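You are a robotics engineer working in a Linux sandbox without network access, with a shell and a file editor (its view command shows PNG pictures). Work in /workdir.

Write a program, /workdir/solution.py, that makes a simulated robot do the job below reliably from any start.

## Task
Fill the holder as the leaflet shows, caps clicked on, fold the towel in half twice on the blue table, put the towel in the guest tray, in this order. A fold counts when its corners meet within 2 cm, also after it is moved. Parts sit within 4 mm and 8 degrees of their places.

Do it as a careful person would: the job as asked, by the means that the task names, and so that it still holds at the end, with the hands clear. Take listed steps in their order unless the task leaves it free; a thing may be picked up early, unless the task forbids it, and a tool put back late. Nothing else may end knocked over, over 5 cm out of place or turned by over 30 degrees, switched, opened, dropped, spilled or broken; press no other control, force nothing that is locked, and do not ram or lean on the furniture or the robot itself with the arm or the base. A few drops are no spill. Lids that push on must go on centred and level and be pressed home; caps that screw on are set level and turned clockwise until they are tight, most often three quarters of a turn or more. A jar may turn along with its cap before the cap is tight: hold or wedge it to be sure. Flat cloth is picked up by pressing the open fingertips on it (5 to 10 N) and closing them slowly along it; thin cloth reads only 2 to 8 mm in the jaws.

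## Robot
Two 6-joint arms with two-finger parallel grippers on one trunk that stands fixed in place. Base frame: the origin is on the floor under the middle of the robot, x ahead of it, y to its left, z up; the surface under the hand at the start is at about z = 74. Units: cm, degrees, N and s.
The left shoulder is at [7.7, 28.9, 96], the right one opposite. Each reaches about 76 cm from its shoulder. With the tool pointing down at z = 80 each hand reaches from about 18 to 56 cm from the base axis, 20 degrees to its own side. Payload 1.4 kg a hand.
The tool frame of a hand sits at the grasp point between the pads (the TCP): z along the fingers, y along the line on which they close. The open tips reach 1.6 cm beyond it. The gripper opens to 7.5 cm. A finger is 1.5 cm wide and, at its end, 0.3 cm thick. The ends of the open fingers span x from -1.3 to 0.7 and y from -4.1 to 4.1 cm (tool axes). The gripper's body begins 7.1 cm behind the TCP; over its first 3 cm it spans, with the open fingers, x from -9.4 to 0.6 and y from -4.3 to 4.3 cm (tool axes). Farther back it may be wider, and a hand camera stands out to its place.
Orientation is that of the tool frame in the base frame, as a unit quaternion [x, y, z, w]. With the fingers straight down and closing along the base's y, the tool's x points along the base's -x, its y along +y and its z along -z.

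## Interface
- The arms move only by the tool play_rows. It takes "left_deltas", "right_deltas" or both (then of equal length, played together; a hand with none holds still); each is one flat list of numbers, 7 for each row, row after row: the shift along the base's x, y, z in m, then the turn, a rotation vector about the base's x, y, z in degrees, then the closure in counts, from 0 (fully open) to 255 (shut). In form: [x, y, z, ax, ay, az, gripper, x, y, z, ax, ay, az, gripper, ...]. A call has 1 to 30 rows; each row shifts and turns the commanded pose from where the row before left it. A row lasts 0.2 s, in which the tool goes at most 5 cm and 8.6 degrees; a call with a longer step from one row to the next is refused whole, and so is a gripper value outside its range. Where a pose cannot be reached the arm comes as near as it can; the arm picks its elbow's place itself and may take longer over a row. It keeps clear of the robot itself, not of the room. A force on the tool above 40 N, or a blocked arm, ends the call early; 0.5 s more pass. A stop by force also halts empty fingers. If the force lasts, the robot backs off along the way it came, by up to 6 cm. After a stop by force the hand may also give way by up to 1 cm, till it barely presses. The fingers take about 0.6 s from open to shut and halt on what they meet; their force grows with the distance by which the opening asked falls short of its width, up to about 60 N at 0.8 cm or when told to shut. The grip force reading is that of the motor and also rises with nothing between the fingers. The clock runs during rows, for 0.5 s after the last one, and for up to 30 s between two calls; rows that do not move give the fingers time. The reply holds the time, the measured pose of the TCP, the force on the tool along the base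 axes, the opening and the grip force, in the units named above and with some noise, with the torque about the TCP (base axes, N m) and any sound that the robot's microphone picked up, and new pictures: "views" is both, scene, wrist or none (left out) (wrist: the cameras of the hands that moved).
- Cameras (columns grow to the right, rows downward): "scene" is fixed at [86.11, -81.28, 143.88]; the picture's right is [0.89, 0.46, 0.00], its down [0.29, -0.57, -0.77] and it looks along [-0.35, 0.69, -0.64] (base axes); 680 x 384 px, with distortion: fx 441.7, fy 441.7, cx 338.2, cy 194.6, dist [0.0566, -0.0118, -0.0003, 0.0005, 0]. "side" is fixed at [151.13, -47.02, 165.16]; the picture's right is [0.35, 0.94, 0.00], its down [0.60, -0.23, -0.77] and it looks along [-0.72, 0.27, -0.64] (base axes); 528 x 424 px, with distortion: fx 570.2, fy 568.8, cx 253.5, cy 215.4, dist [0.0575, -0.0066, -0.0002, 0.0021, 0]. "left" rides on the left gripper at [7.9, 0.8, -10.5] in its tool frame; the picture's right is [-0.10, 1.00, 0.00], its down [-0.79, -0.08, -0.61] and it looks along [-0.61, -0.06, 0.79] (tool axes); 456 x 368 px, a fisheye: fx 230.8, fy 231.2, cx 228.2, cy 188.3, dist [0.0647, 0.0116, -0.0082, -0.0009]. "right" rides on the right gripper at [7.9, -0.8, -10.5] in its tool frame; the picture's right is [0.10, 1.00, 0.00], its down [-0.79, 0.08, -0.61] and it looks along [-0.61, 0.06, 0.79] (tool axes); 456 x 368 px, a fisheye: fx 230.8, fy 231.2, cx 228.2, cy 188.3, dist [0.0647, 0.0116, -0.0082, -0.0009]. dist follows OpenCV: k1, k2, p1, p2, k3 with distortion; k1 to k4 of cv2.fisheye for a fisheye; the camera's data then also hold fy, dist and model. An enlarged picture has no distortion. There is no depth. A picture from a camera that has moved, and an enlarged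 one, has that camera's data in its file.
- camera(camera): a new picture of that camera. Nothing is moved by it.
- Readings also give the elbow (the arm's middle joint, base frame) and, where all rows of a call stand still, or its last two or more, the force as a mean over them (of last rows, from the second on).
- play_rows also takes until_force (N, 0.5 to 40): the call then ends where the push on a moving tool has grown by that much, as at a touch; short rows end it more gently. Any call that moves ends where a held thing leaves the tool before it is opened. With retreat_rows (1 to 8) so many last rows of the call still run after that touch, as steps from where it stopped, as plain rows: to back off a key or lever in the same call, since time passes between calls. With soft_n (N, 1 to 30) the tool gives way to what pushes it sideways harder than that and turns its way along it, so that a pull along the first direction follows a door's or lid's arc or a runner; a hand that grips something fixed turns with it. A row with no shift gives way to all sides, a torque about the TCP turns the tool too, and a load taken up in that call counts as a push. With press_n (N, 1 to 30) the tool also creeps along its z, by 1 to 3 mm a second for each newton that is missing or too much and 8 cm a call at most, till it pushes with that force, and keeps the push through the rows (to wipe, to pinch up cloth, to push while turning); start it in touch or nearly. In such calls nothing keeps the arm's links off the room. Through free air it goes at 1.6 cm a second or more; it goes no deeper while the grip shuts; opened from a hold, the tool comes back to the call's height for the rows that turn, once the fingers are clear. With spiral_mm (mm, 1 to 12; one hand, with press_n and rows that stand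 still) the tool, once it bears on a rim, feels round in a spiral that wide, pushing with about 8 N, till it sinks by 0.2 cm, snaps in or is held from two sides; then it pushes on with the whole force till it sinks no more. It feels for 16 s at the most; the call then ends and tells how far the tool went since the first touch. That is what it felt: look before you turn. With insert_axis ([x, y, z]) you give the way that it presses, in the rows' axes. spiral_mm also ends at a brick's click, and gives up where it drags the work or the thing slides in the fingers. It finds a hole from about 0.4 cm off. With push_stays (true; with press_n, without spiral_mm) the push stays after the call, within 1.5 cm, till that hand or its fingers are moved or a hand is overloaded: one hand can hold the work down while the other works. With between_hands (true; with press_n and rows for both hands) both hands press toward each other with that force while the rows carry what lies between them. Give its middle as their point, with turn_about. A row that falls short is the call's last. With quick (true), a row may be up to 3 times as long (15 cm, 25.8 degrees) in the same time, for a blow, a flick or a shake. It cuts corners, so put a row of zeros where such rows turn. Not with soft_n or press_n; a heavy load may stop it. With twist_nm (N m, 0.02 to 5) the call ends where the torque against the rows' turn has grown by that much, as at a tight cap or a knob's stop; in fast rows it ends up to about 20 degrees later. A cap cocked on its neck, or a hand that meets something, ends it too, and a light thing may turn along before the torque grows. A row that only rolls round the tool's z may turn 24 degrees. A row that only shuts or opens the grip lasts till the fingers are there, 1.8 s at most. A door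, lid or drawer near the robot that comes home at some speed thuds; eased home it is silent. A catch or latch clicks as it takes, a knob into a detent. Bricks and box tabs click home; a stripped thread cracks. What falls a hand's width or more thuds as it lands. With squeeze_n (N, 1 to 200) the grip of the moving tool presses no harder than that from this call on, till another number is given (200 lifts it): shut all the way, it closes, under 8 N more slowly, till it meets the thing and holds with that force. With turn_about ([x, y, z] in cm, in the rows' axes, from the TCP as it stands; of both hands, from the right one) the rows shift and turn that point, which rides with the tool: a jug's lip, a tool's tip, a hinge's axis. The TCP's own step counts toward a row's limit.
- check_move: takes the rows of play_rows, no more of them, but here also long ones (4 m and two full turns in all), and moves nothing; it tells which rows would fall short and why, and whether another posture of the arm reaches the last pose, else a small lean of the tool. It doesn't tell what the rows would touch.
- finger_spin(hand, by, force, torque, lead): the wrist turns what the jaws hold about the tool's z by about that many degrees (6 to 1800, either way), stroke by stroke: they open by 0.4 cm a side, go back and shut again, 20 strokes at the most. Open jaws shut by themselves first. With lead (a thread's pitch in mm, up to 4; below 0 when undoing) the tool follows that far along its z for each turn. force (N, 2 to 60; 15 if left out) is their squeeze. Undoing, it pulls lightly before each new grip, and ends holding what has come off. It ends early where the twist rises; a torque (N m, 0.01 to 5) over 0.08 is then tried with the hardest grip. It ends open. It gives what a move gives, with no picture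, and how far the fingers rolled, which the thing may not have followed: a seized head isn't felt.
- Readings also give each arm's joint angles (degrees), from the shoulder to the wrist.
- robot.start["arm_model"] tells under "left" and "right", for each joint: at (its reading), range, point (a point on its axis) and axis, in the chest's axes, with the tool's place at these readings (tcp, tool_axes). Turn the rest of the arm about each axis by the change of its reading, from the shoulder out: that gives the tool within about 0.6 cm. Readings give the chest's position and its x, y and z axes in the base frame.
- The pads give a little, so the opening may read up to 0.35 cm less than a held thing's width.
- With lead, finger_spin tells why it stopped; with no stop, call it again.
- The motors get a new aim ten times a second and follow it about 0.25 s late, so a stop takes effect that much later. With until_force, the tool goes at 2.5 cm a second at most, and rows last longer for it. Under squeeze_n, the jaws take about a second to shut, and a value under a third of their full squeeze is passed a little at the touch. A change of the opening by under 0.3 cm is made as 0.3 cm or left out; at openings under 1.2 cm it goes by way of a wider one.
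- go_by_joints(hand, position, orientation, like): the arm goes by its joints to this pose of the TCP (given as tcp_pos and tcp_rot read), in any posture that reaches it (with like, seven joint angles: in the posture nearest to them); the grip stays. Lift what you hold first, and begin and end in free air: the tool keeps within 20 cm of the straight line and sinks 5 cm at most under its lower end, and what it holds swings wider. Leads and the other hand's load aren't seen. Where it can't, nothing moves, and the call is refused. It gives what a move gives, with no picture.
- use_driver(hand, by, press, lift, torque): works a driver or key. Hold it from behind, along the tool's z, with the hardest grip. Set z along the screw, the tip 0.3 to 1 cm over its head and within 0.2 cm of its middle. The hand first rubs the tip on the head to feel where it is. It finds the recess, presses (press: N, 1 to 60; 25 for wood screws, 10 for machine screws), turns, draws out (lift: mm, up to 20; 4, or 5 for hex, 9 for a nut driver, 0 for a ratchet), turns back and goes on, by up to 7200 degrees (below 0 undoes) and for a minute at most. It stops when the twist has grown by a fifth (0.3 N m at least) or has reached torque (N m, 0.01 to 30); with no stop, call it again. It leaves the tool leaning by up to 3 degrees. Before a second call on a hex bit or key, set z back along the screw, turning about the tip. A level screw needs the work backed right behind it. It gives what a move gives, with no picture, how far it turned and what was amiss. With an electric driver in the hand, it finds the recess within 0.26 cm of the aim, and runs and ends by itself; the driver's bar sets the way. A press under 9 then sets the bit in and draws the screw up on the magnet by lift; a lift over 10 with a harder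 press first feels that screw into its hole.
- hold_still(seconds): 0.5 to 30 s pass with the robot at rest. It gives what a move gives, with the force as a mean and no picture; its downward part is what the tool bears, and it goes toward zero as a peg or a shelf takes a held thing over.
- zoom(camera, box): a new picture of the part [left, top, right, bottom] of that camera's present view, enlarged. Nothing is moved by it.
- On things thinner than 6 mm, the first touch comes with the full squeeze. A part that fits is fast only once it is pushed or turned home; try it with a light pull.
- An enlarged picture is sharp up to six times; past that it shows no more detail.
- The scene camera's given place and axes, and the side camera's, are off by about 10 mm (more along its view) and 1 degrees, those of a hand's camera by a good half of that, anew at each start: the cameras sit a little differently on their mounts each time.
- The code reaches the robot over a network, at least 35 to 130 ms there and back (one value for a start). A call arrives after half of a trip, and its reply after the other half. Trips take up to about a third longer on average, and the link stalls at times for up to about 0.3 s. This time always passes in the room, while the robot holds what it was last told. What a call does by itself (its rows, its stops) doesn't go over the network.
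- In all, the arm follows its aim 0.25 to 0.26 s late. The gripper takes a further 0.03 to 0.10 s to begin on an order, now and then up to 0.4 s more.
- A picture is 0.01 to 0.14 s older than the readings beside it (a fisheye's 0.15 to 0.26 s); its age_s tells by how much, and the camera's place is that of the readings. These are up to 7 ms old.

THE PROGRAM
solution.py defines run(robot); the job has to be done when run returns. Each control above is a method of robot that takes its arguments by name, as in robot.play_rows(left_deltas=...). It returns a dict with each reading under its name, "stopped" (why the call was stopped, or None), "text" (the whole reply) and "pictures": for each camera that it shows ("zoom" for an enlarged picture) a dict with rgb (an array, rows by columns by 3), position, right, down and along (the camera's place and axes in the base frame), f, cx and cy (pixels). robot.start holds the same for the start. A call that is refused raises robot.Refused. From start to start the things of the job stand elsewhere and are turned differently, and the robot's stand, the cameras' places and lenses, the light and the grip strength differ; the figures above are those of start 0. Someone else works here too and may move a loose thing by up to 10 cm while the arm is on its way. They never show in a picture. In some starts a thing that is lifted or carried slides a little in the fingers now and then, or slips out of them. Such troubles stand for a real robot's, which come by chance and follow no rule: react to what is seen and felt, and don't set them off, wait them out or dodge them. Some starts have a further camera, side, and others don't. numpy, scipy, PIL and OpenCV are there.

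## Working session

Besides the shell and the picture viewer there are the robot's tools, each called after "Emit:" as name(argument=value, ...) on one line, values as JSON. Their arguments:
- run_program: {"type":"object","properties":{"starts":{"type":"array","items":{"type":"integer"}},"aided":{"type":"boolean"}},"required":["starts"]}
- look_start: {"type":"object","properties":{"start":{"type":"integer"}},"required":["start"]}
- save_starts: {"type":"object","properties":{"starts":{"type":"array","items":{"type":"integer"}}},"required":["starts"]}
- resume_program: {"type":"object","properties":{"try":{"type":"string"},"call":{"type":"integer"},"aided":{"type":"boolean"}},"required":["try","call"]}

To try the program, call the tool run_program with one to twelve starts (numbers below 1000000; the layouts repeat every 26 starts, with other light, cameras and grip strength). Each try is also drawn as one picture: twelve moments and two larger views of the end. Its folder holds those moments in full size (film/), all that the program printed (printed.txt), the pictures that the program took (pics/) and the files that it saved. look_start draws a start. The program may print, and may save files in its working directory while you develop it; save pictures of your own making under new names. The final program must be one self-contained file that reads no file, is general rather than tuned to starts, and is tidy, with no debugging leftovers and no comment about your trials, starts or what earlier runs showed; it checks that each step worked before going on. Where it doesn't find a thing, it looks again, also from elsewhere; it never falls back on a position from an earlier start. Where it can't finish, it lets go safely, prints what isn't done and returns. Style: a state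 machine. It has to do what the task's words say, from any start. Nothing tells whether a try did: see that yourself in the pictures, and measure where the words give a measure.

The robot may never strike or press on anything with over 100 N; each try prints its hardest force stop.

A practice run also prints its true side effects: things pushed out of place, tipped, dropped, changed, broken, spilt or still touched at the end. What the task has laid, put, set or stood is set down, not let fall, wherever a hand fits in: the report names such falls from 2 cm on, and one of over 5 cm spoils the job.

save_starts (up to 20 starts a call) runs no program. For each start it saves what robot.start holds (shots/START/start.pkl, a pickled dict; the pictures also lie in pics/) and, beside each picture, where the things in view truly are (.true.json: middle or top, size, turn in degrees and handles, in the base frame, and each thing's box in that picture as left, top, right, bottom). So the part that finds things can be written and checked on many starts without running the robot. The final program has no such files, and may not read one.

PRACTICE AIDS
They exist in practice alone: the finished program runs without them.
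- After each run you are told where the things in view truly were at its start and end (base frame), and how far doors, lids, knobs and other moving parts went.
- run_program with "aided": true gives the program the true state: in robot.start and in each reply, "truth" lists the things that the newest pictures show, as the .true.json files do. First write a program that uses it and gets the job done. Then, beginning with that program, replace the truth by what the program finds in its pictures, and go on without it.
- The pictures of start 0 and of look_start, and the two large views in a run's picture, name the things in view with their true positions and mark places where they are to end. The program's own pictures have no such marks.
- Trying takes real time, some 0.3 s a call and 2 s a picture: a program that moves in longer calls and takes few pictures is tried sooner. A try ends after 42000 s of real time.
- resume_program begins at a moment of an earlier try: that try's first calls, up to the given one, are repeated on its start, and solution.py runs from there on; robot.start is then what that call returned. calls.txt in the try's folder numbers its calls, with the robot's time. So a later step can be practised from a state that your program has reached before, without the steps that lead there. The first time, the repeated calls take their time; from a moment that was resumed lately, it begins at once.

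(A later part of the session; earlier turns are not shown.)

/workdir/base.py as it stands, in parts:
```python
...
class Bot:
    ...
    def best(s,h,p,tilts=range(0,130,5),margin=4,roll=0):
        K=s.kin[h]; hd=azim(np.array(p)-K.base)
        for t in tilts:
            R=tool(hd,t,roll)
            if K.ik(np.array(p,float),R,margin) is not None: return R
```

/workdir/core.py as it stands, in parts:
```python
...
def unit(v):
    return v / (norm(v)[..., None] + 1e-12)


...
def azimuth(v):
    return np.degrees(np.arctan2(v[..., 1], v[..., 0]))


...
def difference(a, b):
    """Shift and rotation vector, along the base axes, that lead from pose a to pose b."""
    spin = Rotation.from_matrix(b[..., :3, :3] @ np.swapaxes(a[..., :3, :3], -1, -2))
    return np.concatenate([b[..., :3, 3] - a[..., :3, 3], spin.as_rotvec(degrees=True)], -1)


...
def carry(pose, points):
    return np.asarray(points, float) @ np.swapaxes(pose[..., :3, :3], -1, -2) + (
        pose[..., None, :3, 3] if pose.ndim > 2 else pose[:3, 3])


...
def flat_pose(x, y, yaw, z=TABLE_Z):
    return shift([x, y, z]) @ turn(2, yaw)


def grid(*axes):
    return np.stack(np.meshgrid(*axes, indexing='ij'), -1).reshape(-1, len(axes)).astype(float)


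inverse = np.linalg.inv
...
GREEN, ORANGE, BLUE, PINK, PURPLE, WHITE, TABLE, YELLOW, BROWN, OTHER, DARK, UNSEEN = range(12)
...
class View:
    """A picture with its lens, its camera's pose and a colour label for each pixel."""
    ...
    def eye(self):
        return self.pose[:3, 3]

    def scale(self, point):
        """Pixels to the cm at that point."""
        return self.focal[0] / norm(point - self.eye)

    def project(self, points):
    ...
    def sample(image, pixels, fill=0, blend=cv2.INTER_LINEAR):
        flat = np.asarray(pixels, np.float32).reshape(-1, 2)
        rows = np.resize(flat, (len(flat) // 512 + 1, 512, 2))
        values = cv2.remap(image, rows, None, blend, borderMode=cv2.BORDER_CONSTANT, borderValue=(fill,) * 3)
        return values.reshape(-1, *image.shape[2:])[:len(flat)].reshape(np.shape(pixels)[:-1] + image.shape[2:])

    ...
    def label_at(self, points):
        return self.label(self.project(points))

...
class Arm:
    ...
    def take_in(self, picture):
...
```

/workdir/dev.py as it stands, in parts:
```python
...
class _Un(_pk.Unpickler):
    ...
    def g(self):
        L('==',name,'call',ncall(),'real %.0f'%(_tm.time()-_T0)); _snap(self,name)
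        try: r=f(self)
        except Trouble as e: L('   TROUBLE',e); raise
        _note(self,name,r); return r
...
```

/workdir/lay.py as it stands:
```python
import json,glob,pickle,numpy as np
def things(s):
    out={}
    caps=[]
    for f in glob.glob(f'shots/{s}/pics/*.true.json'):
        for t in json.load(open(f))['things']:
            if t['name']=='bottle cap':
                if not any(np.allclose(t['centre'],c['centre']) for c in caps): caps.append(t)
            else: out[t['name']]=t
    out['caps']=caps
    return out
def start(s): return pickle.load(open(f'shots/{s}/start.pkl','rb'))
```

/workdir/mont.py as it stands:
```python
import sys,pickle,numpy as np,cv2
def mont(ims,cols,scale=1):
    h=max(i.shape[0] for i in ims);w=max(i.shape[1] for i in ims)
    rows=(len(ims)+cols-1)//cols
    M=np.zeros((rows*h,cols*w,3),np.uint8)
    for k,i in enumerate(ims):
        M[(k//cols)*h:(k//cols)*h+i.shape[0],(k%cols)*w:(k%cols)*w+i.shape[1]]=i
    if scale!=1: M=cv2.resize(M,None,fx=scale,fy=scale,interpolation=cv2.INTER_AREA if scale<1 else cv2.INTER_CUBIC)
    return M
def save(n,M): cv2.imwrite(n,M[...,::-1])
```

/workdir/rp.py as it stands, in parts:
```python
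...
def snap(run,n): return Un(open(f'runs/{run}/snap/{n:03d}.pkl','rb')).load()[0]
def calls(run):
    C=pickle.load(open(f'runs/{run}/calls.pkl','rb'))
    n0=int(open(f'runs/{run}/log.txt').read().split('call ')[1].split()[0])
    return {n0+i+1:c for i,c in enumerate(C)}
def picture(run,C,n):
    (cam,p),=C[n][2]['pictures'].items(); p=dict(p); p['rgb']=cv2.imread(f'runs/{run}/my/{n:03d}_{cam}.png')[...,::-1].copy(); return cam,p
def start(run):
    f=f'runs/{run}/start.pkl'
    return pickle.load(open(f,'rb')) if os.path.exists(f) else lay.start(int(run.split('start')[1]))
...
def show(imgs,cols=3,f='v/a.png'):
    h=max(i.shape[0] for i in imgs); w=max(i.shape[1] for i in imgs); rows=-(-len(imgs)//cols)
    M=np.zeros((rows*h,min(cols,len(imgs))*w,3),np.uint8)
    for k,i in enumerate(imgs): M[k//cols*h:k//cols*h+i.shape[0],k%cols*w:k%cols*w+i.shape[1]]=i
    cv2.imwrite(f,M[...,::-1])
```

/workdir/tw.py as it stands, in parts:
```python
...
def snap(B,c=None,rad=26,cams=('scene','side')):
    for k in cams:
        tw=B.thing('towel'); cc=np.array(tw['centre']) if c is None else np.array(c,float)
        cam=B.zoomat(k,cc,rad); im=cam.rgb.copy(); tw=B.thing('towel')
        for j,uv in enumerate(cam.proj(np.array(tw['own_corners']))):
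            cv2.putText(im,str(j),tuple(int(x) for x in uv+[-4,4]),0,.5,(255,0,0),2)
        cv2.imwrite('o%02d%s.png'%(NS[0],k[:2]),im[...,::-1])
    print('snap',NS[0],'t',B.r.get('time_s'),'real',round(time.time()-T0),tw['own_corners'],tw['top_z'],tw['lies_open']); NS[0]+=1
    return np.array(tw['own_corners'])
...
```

Emit:
resume_program(try="029_start29", call=305, aided=true)

```text
start 29: the program ran to its end; ended at 559 s after 35 calls; force stops 0; side effects: none; picture: runs/051_start29/film.png
truly, at the start (base frame, cm): mini shampoo bottle middle [51.7, 18.0, 77.6], turned 176.0 degrees; mini hair oil bottle middle [76.4, 18.5, 77.6], turned 27.0 degrees; mini body wash bottle middle [32.2, 11.8, 77.6], turned 161.0 degrees; mini lotion bottle middle [62.8, 14.0, 77.6], turned -108.0 degrees; talc shaker middle [52.3, 7.5, 77.3], turned 70.0 degrees; bottle cap middle [45.7, 26.6, 74.8], turned -64.0 degrees; bottle cap middle [54.1, 23.5, 74.8], turned 90.0 degrees; bottle cap middle [52.6, 38.8, 74.8], turned -158.0 degrees; bottle cap middle [46.7, 10.9, 74.8], turned 67.0 degrees; towel middle [46.9, -14.5, 76.3], its own corners [[43.2, -5.2, 74.3], [43.0, -18.4, 74.3], [44.2, -27.9, 74.3], [49.9, -3.7, 74.3]], 26% lying open; blue table top [64.0, -7.0, 74.0], turned -90.0 degrees; tray top [48.1, -42.3, 74.5], turned -119.0 degrees; guest tray middle [48.1, -42.3, 75.4], turned -119.0 degrees; bottle holder middle [62.5, -7.0, 75.2], turned -90.0 degrees
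truly, at the end (base frame, cm): mini shampoo bottle middle [62.5, 4.3, 78.4], turned 166.0 degrees; mini hair oil bottle middle [62.4, -1.3, 78.4], turned 36.0 degrees; mini body wash bottle middle [62.6, -7.1, 78.4], turned 132.0 degrees; mini lotion bottle middle [62.6, -12.6, 78.4], turned -145.0 degrees; talc shaker middle [62.6, -18.2, 78.1], turned 58.0 degrees; bottle cap middle [62.6, -7.1, 81.9], turned -93.0 degrees; bottle cap middle [62.4, -1.3, 81.9], turned 69.0 degrees; bottle cap middle [62.5, 4.3, 81.9], turned 166.0 degrees; bottle cap middle [62.6, -12.6, 81.9], turned 39.0 degrees; towel middle [44.1, 9.2, 74.6], its own corners [[38.9, 28.6, 75.6], [37.0, -9.6, 75.7], [37.0, -10.5, 74.5], [38.8, 29.0, 74.4]], 52% lying open; blue table top [64.0, -7.0, 74.0], turned -90.0 degrees; tray top [48.1, -42.3, 74.5], turned -119.0 degrees; bottle holder middle [62.5, -7.0, 75.2], turned -90.0 degrees; guest tray middle [48.1, -42.3, 75.4], turned -119.0 degrees; leaflet middle [78.0, -17.2, 87.3], turned -87.0 degrees
```

```bash
cd /workdir && ./sh1 4 0.6 '[oz]*'
```

```text
variant dict()
   gap 0.27 nip [ 0.92 -2.12 -0.3 ]
   gap 0.27 nip [ 0.62  1.69 -0.18]
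  ## pinched L [ -2.5 -24.1] R [  1.2 -20. ] B [54.4 28.7] [ 50.9 -10.7] z [75.3 75.5 74.3 74.3]
  ## hang L [-2.9 -1.3] R [ 1.  -3.5] B [33.6 28.2] [ 37.2 -10.7] z [102.1 102.2  78.1  81. ]
## span 34.901161631162395 z [ 34.07  25.01 101.51] [ 34.43  -9.89 101.03]
  ## half L [-3.8  8.1] R [ 0.9 11.4] B [39.  29.1] [ 36.7 -10.6] z [87.4 87.2 74.6 74.6]
  ## near L [-2.5  1.1] R [1.8 1. ] B [38.8 29.2] [ 37.  -10.5] z [79.6 79.6 74.6 74.6]
  ## down L [-2.3  0.2] R [1.9 0.8] B [38.8 29.1] [ 37.  -10.5] z [76.5 76.6 74.5 74.4]
## nips [array([ 0.4, -0.4,  1.4]), array([ 0.3, -0.3,  0.8])]
  ## open L [-0.9  0.1] R [1.  0.3] B [38.8 29. ] [ 37.  -10.5] z [76.3 76.1 74.5 74.4]
  ## free L [-0.4  0.1] R [0.9 0. ] B [38.8 29. ] [ 37.  -10.5] z [75.6 75.7 74.5 74.4]
10
```

View /workdir/v/a.png

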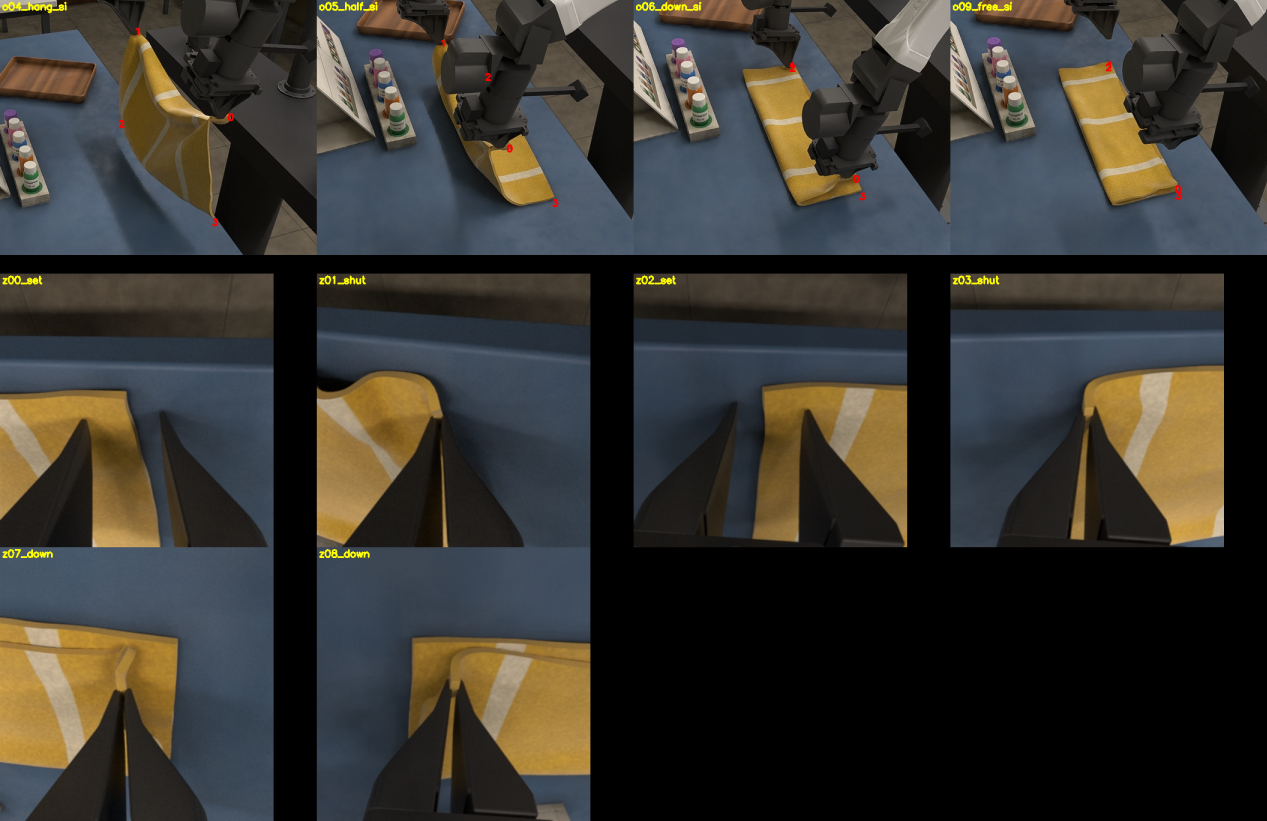

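```bash
cd /workdir && cp x1.py x_fold1.py && sed -n 1,110p src/c_calibration.py && cat map.py p6.py vw.py | head -80
```

```text
# ---------------------------------------------------------------------------------------------
# Calibration: the errors of arms and cameras and the places of things, fitted to all pictures
# ---------------------------------------------------------------------------------------------

FINGERTIPS = np.array([[0.35, -4.04, 1.65], [0.35, 4.04, 1.65]])


class Calibration:
    """A bundle adjustment over the unknowns of each arm, each fixed camera and each landmark."""

    JOINTS, SAG, BASE, MOUNT, DRIFT = slice(0, 6), slice(6, 8), slice(8, 14), slice(14, 20), slice(20, 26)
    ARM_SIGMA = ([1.5, 1.5, 1.5, 3.5, 3.5, 3.5] + [0.04, 0.3] + [1.2, 1.2, 1.2, 0.6, 0.6, 0.01]
                 + [0.5, 0.5, 1.2] + [0.6] * 3 + [0.05] * 3 + [0.15] * 3)
    ARM_MEAN = [0] * 6 + [0.06, 0.35] + [0, 0, 0, 0, -0.5, 0] + [0] * 12
    SAG_OF_JOINT = np.array([[0, 1, 1, 0, 0, 0], [0, 0, 0, 1, 1, 0]], float)

    def __init__(self):
        self.values, self.means, self.sigmas = np.zeros(0), np.zeros(0), np.zeros(0)
        self.covariance = np.zeros((0, 0))
        self.linkages = {hand: Linkage(hand) for hand in HANDS}
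        self.blocks = {hand: self.add_unknowns(self.ARM_MEAN, self.ARM_SIGMA) for hand in HANDS}
        self.shots = {}
        self.bearings = []
        self.lights = {hand: [] for hand in HANDS}
        self.mounts, self.tips = {}, {}

    def add_unknowns(self, means, sigmas):
        old = len(self.values)
        self.values, self.means = np.r_[self.values, means], np.r_[self.means, means]
        self.sigmas = np.r_[self.sigmas, sigmas]
        covariance = np.diag(self.sigmas ** 2)
        covariance[:old, :old] = self.covariance
        self.covariance = covariance
        return np.arange(old, len(self.values))

    def add_landmark(self, x, y, yaw=0.0, sigma=30.0, yaw_sigma=30.0):
        return self.add_unknowns([x, y, yaw], [sigma, sigma, yaw_sigma])

    def landmark(self, mark, z=TABLE_Z):
        return flat_pose(*self.values[mark], z)

    def add_shot(self, camera, view, angles=None):
        """Notes a picture; sightings that follow belong to it."""
        if camera not in self.blocks:
            self.blocks[camera] = self.add_unknowns([0] * 6, [1.0, 1.0, 1.5, 1.0, 1.0, 1.0])
        if camera in HANDS:
            linkage = self.linkages[camera]
            shot = (inverse(linkage.tool(angles)) @ view.given, angles, linkage.torques(angles))
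            self.values[self.blocks[camera][self.DRIFT]] = 0
        else:
            shot = (view.given,)
        self.shots.setdefault(camera, []).append(shot)
        view.camera, view.shot = camera, len(self.shots[camera]) - 1
        self.aim(view)

    def aim(self, view):
        view.pose = self.cameras(view.camera)[0][view.shot]

    def add_fingertips(self, view, tool):
        """The open fingertips show where the camera truly sits on the hand."""
        lights = self.lights[view.camera]
        if len(lights) < 12:
            lights.append(view.image.max(-1) / view.blue[2])
            guesses = view.project(carry(view.pose @ inverse(view.given) @ tool, FINGERTIPS))
            pixels = [fingertip(lights, guess) for guess in guesses]
            if len(lights) > 2 and all(pixel is not None for pixel in pixels):
                self.mounts[view.camera], self.tips[view.camera] = inverse(tool) @ view.given, view.bearing(pixels)

    def add_bearing(self, view, mark, offset, point, spread):
        """Notes that a point of a landmark was seen toward this point, as sharply as the spread says."""
        pixel = view.project(point)
        bearing = view.bearing(pixel)
        per_pixel = np.linalg.pinv((view.bearing(pixel + np.eye(2) * 0.5) - bearing).T * 2)
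        noise = np.linalg.inv(spread + 1e-3 * np.eye(2)) * 1.5 + np.eye(2) * (0.25 ** 2 + (0.03 * view.scale(point)) ** 2)
        weight = np.linalg.inv(np.linalg.cholesky(noise)) @ per_pixel @ (np.eye(3) - np.outer(bearing, bearing))
        self.bearings.append((view.camera, view.shot, mark, np.asarray(offset, float), weight))

    def base_error(self, hand):
        base = shift(self.linkages[hand].base)
        return base @ twist(self.values[self.blocks[hand][self.BASE]]) @ inverse(base)

    def joint_errors(self, hand, torques):
        values = self.values[self.blocks[hand]]
        return values[self.JOINTS] + values[self.SAG] @ self.SAG_OF_JOINT * torques

    def true_links(self, hand, angles):
        linkage = self.linkages[hand]
        return self.base_error(hand) @ linkage.links(angles + self.joint_errors(hand, linkage.torques(angles)))

    def angles_for(self, hand, pose):
        """The joint readings at which the tool truly has this pose, and the slack that they leave."""
        linkage = self.linkages[hand]
        true, stretch = linkage.solve(inverse(self.base_error(hand)) @ pose)
        angles = true - self.joint_errors(hand, linkage.torques(true))
        return angles, np.minimum(np.minimum(linkage.slack(angles), linkage.slack(true) + 2), 3 * stretch)

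    def cameras(self, camera):
        """Poses of all shots of a camera, and their motion (shift, spin) for each of its unknowns."""
        values = self.values[self.blocks[camera]]
        columns = [np.array(column) for column in zip(*self.shots[camera])]

        def hinges(axes, points):
            return np.radians(np.concatenate([np.cross(points, axes), axes + 0 * points], -1))

        def free(poses):
            axes = np.swapaxes(poses[..., :3, :3], -1, -2)
            return np.concatenate([np.concatenate([axes, 0 * axes], -1), hinges(axes, place(poses)[..., None, :])], -2)

        if camera not in HANDS:
            poses = columns[0] @ twist(values)
from lay import *
from base import *
from mont import *
N=['mini shampoo bottle','mini hair oil bottle','mini body wash bottle','mini lotion bottle','talc shaker']
COL=[(0,160,60),(255,140,0),(40,100,255),(255,100,170),(150,60,220)]
ims=[]
for s in range(26):
    T=things(s); k=2.2; im=np.full((220,330,3),40,np.uint8)
    P=lambda p:(int(165-p[1]*k),int(210-p[0]*k))
    def rect(c,sz,yaw,col,f=False):
        pts=np.array([P(np.array(c[:2])+rz(yaw)[:2,:2]@[a*sz[0]/2,b*sz[1]/2]) for a,b in((1,1),(1,-1),(-1,-1),(-1,1))])
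        cv2.fillPoly(im,[pts],col) if f else cv2.polylines(im,[pts],True,col)
    t=T['blue table']; rect(t['top'],t['size'],t['yaw'],(60,80,110),True)
    h=T.get('bottle holder') or dict(centre=[*T['blue table']['top'][:2],75],size=[28.6,6],yaw=T['blue table']['yaw']); rect(h['centre'],h['size'],h['yaw'],(230,230,230),True)
    t=T['tray']; rect(t['top'],[20,27],t['yaw'],(150,90,50),True)
    cv2.fillPoly(im,[np.array([P(c) for c in T['towel']['corners']])],(220,190,40))
    [cv2.circle(im,P(T[n]['centre']),4,c,-1) for n,c in zip(N,COL) if n in T]
    for c in T['caps']: cv2.circle(im,P(c['centre']),3,(255,255,255),-1)
    for i,c in enumerate(COL): cv2.circle(im,P(np.array(h['centre'])+(i-2)*5.6*rz(h['yaw'])[:,0]),4,c,1)
    for y in(30,-30):
        cv2.circle(im,P([6,y]),3,(255,0,0),-1); cv2.circle(im,P([6,y]),int(67*k),(120,120,120),1); cv2.circle(im,P([6,y]),int(48*k),(90,90,90),1)
    rect([3,0],[20,90],0,(0,0,0))
    cv2.putText(im,str(s),(3,16),0,.6,(255,255,0),2); ims.append(im)
save('v/a.png',mont(ims,5))
from rp import *
ims=[]
for run in('014_start0','014_start18'):
  C=calls(run); S=start(run)
  for h in HANDS:
    vs=[View(S['pictures'][h])]+[View(picture(run,C,n)[1]) for n in C if C[n][0]=='camera' and C[n][1]['camera']==h and n<27]
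    st=np.array([v.image.max(-1) for v in vs])
    for comp in (st.max(0),np.sort(st,0)[-2],st.mean(0)):
        ims.append(cv2.resize(np.repeat(np.clip(comp[140:260,110:340,None]*1.5,0,255),3,2).astype(np.uint8),None,fx=2.2,fy=2.2,interpolation=cv2.INTER_CUBIC))
show(ims)
import sys,glob
from mont import *
cols=int(sys.argv[1]); sc=float(sys.argv[2]); f=[x for a in sys.argv[3:] for x in sorted(glob.glob(a))]
ims=[]
for x in f:
    i=cv2.imread(x)[...,::-1].copy(); cv2.putText(i,x.split('/')[-1][:-4],(3,16),0,.55,(255,255,0),2); ims.append(i)
save('v/a.png',mont(ims,cols,sc)); print(len(f))
```

```bash
cd /workdir && python -c "
import lay,numpy as np
for s in range(26):
    t=lay.things(s); g=lambda k,f='centre':np.array(t[k][f][:2]).tolist() if k in t else None
    print(s,'table',g('blue table','top'),t['blue table']['yaw'],t['blue table']['size'],'holder',g('bottle holder'),'tray',g('tray','top'),t['tray']['yaw'],'leaf',g('leaflet'),t.get('leaflet',{}).get('yaw'),'towel',g('towel'))
"
```

```text
0 table [64.3, 4.9] -45.0 [139.0, 71.0] holder [63.3, 3.9] tray [75.0, -30.8] -31.0 leaf None None towel [53.1, -16.4]
1 table [59.0, -2.0] -90.0 [139.0, 71.0] holder [57.5, -2.0] tray [43.5, -34.5] -79.0 leaf None None towel [38.3, -8.0]
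2 table [59.0, 18.0] -90.0 [139.0, 71.0] holder [57.5, 18.0] tray [45.3, -10.5] -93.0 leaf None None towel [43.0, 13.5]
3 table [64.0, -7.0] -90.0 [139.0, 71.0] holder [62.5, -7.0] tray [48.2, -42.3] -119.0 leaf None None towel [46.9, -14.5]
4 table [50.2, 40.3] -45.0 [139.0, 71.0] holder [49.1, 39.2] tray [65.7, 8.3] -51.0 leaf None None towel [40.3, 22.2]
5 table [59.0, -12.0] -90.0 [139.0, 71.0] holder [57.5, -12.0] tray [48.1, -41.3] -102.0 leaf None None towel [39.8, -16.1]
6 table [59.0, -12.0] -90.0 [139.0, 71.0] holder [57.5, -12.0] tray [49.1, -52.2] -106.0 leaf None None towel [44.4, -16.5]
7 table [64.3, 26.2] -45.0 [139.0, 71.0] holder [63.3, 25.1] tray [75.7, -10.7] -36.0 leaf [69.5, 44.5] -45.0 towel [52.0, 6.1]
8 table [54.4, -14.9] -135.0 [139.0, 71.0] holder [53.4, -13.8] tray [23.7, -28.8] -148.0 leaf None None towel [35.0, -3.3]
9 table [64.0, 3.0] -90.0 [139.0, 71.0] holder [62.5, 3.0] tray [49.3, -31.7] -68.0 leaf None None towel [44.9, -0.2]
10 table [59.0, -2.0] -90.0 [139.0, 71.0] holder [57.5, -2.0] tray [50.7, -39.1] -67.0 leaf [73.8, 1.8] -84.0 towel [45.5, -6.1]
11 table [60.8, 15.6] -45.0 [139.0, 71.0] holder [59.8, 14.5] tray [74.5, -20.1] -36.0 leaf None None towel [50.9, -0.7]
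12 table [59.0, -12.0] -90.0 [139.0, 71.0] holder [57.5, -12.0] tray [55.1, -38.5] -92.0 leaf None None towel [40.3, -18.8]
13 table [59.0, -2.0] -90.0 [139.0, 71.0] holder [57.5, -2.0] tray [44.9, -40.8] -78.0 leaf None None towel [43.6, -4.3]
14 table [64.3, 12.0] -45.0 [139.0, 71.0] holder [63.3, 11.0] tray [74.2, -25.5] -43.0 leaf None None towel [55.9, -8.3]
15 table [57.3, 12.0] -45.0 [139.0, 71.0] holder [56.2, 11.0] tray [72.4, -21.5] -36.0 leaf [73.4, 21.3] -52.0 towel [50.1, -5.7]
16 table [64.3, 4.9] -45.0 [139.0, 71.0] holder None tray [76.8, -30.0] -45.0 leaf None None towel [57.3, -15.8]
17 table [57.3, 12.0] -45.0 [139.0, 71.0] holder [56.2, 11.0] tray [72.6, -26.6] -19.0 leaf [65.1, 33.0] -51.0 towel [45.2, -6.6]
18 table [49.0, 8.0] -90.0 [139.0, 71.0] holder [47.5, 8.0] tray [36.7, -27.9] -117.0 leaf None None towel [34.2, -0.6]
19 table [54.0, -7.0] -90.0 [139.0, 71.0] holder [52.5, -7.0] tray [39.1, -34.6] -94.0 leaf [73.7, -8.8] -94.0 towel [36.4, -15.7]
20 table [59.0, -2.0] -90.0 [139.0, 71.0] holder [57.5, -2.0] tray [56.3, -43.2] -105.0 leaf None None towel [34.4, -8.2]
21 table [54.0, -7.0] -90.0 [139.0, 71.0] holder [52.5, -7.0] tray [43.6, -44.2] -92.0 leaf None None towel [32.6, -11.8]
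22 table [49.0, -2.0] -90.0 [139.0, 71.0] holder [47.5, -2.0] tray [44.0, -30.3] -91.0 leaf [64.8, 5.8] -93.0 towel [33.7, -10.0]
23 table [59.0, 8.0] -90.0 [139.0, 71.0] holder [57.5, 8.0] tray [54.6, -32.6] -109.0 leaf None None towel [36.0, 3.6]
24 table [49.0, -2.0] -90.0 [139.0, 71.0] holder [47.5, -2.0] tray [35.8, -34.6] -117.0 leaf [70.6, -12.7] -86.0 towel [34.3, 1.1]
25 table [54.0, -7.0] -90.0 [139.0, 71.0] holder [52.5, -7.0] tray [43.2, -39.3] -121.0 leaf None None towel [38.0, -12.3]
```

```bash
cd /workdir && grep -a "#\|variant" runs/049_start29/log.txt | cut -c1-230; ls runs/049_start29/*.png runs/051_start29/my; python vw.py 4 0.7 'runs/051_start29/my/*_left*' 'runs/051_start29/my/*_right*' 'runs/049_start29/o*free*' 'runs/049_start29/o*over*'
```

```text
  ## folded along [ 0.6 -0.1  0.4  0.9] across [-0.6  1.1 -0.1 -0.4] z [75.1 75.2 74.3 75.9] spread 1.9
  ## stack along [ 0.1 -0.5 -0.   0.4] across [-0.6  1.1 -0.1 -0.4] z [75.1 75.2 74.3 75.9] spread 1.9
variant (-1,7,(20,28),6,4,5,19)
##tilt 10.0
  ## pinched along [-0.5 -0.3 -0.4  1.2] across [-0.9  1.3  0.8 -1.1] z [76.6 75.3 74.3 79.3] spread 2.8
  # pinched [[39.7, -10.3, 76.6], [41.9, -10.2, 75.3], [41.4, -10.3, 74.3], [39.7, -8.5, 79.3]] open 0.23 top 79.4 d [2.6, 1.1, 5.6, 3.2, 2.9, 4.9]
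  ## hang along [-0.5 -0.6 -0.6  1.6] across [-0.8  1.4  0.5 -1.2] z [95.8 95.  93.7 98.6] spread 3.4
  # hang [[39.6, 4.2, 95.8], [41.8, 3.9, 95.0], [41.0, 4.0, 93.7], [39.4, 6.3, 98.6]] open 0.1 top 99.3 d [2.4, 1.5, 5.6, 3.5, 2.5, 4.9]
##h2 241.0
  ## over along [-0.4 -0.2 -0.3  0.8] across [-0.7  1.   0.7 -1. ] z [94.9 93.1 91.2 95.8] spread 2.3
  # over [[56.6, -42.2, 94.9], [55.9, -43.8, 93.1], [56.0, -43.3, 91.2], [57.9, -42.5, 95.8]] open 0.09 top 96.3 d [2.5, 2.0, 5.0, 1.6, 3.9, 3.6]
  ## touch along [-0.3 -0.2 -0.5  1.1] across [-0.7  0.9  0.8 -1.1] z [87.4 85.7 83.7 88.3] spread 2.5
  # touch [[49.5, -38.8, 87.5], [48.8, -40.3, 85.7], [48.6, -40.1, 83.7], [50.9, -39.2, 88.2]] open 0.17 top 88.8 d [2.4, 2.0, 5.1, 1.6, 4.1, 3.4]
  ## down along [-0.5 -0.2 -0.1  0.8] across [-0.4  1.1  0.2 -0.9] z [78.2 76.5 74.8 78.8] spread 2.2
  # down [[41.5, -34.2, 78.2], [41.0, -35.7, 76.5], [41.5, -34.9, 74.8], [42.8, -34.4, 78.8]] open 0.24 top 79.4 d [2.3, 1.9, 4.2, 1.4, 3.5, 3.2]
  ## open along [-0.4 -0.2  0.3  0.3] across [-0.3  1.1 -0.3 -0.6] z [76.6 75.7 74.8 77.5] spread 1.8
  ## free along [-0.2 -0.4  0.5  0.1] across [-0.2  0.9 -0.3 -0.4] z [75.6 75.5 74.8 76.7] spread 1.5
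  # free [[40.6, -33.8, 75.6], [39.9, -34.7, 75.4], [41.3, -34.1, 74.8], [41.0, -33.8, 76.6]] open 0.26 top 78.2 d [1.2, 1.6, 1.8, 1.1, 1.1, 1.9]
runs/049_start29/film.png
runs/049_start29/o02_pinched_si.png
runs/049_start29/o03_hang_si.png
runs/049_start29/o04_over_si.png
runs/049_start29/o05_touch_si.png
runs/049_start29/o06_down_si.png
runs/049_start29/o08_free_si.png
runs/049_start29/z00_set.png
runs/049_start29/z01_shut.png
runs/049_start29/z07_open.png
runs/049_start29/z09_free.png

runs/051_start29/my:
310_zoom.png
313_zoom.png
318_zoom.png
321_zoom.png
323_side.png
324_zoom.png
326_zoom.png
327_left.png
328_right.png
330_left.png
331_right.png
333_zoom.png
334_zoom.png
335_zoom.png
338_zoom.png
339_left.png
340_right.png
8
```

View /workdir/v/a.png

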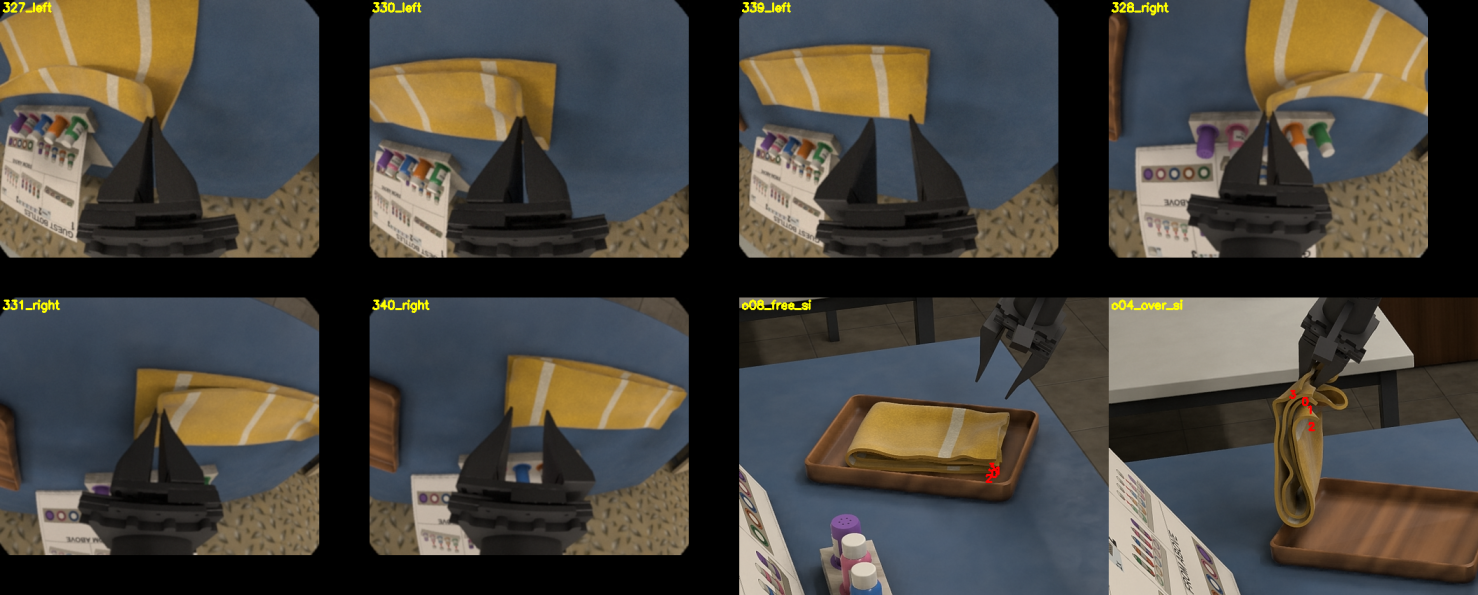

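```bash
cd /workdir && cat > p7.py <<'EOF'
from rp import *
run='051_start29'; job=snap('029_start29',282); C=pickle.load(open(f'runs/{run}/calls.pkl','rb')); C={306+i:c for i,c in enumerate(C)}
COL=np.array([(0,200,0),(255,128,0),(0,0,255),(255,100,170),(150,60,220),(255,255,255),(70,100,140),(230,200,30),(120,70,30),(150,150,150),(0,0,0),(60,0,0)],np.uint8)
ims=[]
for n in sorted(C):
    job.link.readings.update(C[n][2])
    if n in(330,331,339,340):
        cam,p=picture(run,C,n); arm=getattr(job,cam); v=arm.take_in(p); c=np.array([t for t in C[n][2]['truth'] if t['name']=='towel'][0]['own_corners'])
        k=3 if cam=='left' else 2; h=azimuth(c[3]-c[2])-90; z=74.35 if n<335 else 75
        ax=np.arange(-10,10,.05); P=carry(flat_pose(*c[k,:2],h,z),grid(ax+4,ax-4*arm.linkage.side,[0])).reshape(400,400,3)
        for im in (v.sample(v.image,v.project(P)).astype(np.uint8),COL[v.label_at(P)]):
            im=im.copy(); im[120::20,::4]=(255,0,0); im[::4,::20]=(255,0,0); im[120]=im[:,200+80*arm.linkage.side]=(0,255,0); ims.append(im)
        print(n,difference(np.eye(4),inverse(arm.pose)@arm.drift@arm.pose))
show(ims,4)
EOF
python p7.py
```

```text
330 [ 0.   -0.05 -0.02  0.19 -0.03  0.08]
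331 [ 0. -0.  0.  0. -0.  0.]
339 [-0.01 -0.03 -0.02  0.15 -0.04  0.03]
340 [ 0.03  0.03  0.02 -0.04  0.08 -0.05]
```

View /workdir/v/a.png

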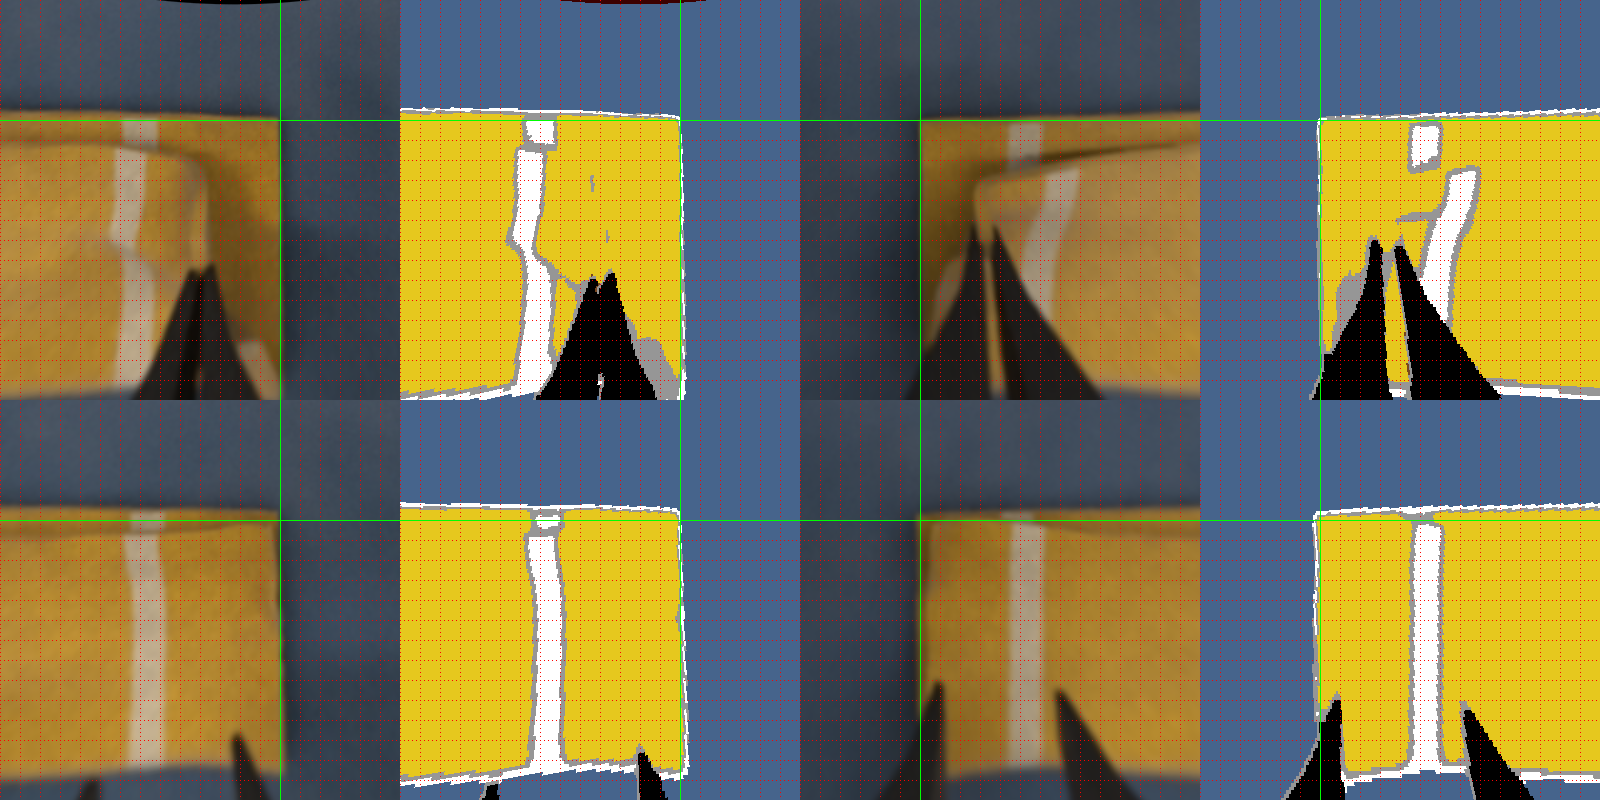

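```bash
cd /workdir && cat > p8.py <<'EOF'
from rp import *
ims=[]
for s in range(26):
    t=lay.things(s)['towel']; S=lay.start(s)
    if s<2 or 0: print(t)
    c=np.array(t['centre']); best=None
    for cam,p in S['pictures'].items():
        v=View(p); P=grid(np.arange(-20,20,.16)+c[0],np.arange(-20,20,.16)+c[1],[74.5]).reshape(250,250,3)[::-1,::-1]
        q=(v.label_at(P[60:190,60:190])<DARK).mean()**4*unit(v.eye-c)[2]**2*v.scale(c)
        if best is None or q>best[0]: best=(q,v,P)
    q,v,P=best; im=v.sample(v.image,v.project(P)).astype(np.uint8).copy()
    for j,k in enumerate(t['own_corners']): cv2.putText(im,str(j),(int(121-(k[1]-c[1])/.16),int(129-(k[0]-c[0])/.16)),0,.4,(255,0,0) if k[2]<74.6 else (0,255,0),1)
    for k in lay.things(s)['caps']: cv2.circle(im,(int(125-(k['centre'][1]-c[1])/.16),int(125-(k['centre'][0]-c[0])/.16)),8,(255,0,255),1)
    cv2.putText(im,'%d %.2f'%(s,t['lies_open']),(3,16),0,.5,(255,255,0),2); ims.append(im)
show(ims,7)
print({str(lay.things(s)['towel'].get('size')) for s in range(26)})
EOF
python p8.py
```

```text
{'name': 'towel', 'centre': [53.1, -16.4, 76.1], 'corners': [[41.0, -14.9, 74.4], [58.6, -23.6, 76.5], [64.4, -20.8, 74.6], [46.2, -5.3, 74.3]], 'top_z': 81.0, 'own_corners': [[44.6, -13.7, 74.3], [55.3, -21.4, 74.3], [56.1, -24.1, 77.1], [46.2, -5.3, 74.3]], 'lies_open': 0.24, 'box': [59, 155, 142, 253]}
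{'name': 'towel', 'centre': [38.3, -8.0, 76.2], 'corners': [[30.5, 2.5, 75.4], [38.0, -20.9, 75.1], [46.0, -14.8, 77.1], [40.3, 4.4, 74.3]], 'top_z': 80.9, 'own_corners': [[33.3, 1.0, 74.3], [35.7, -12.7, 74.3], [36.0, -19.7, 76.2], [40.3, 4.4, 74.3]], 'lies_open': 0.25, 'box': [15, 78, 138, 189]}
{'None'}
```

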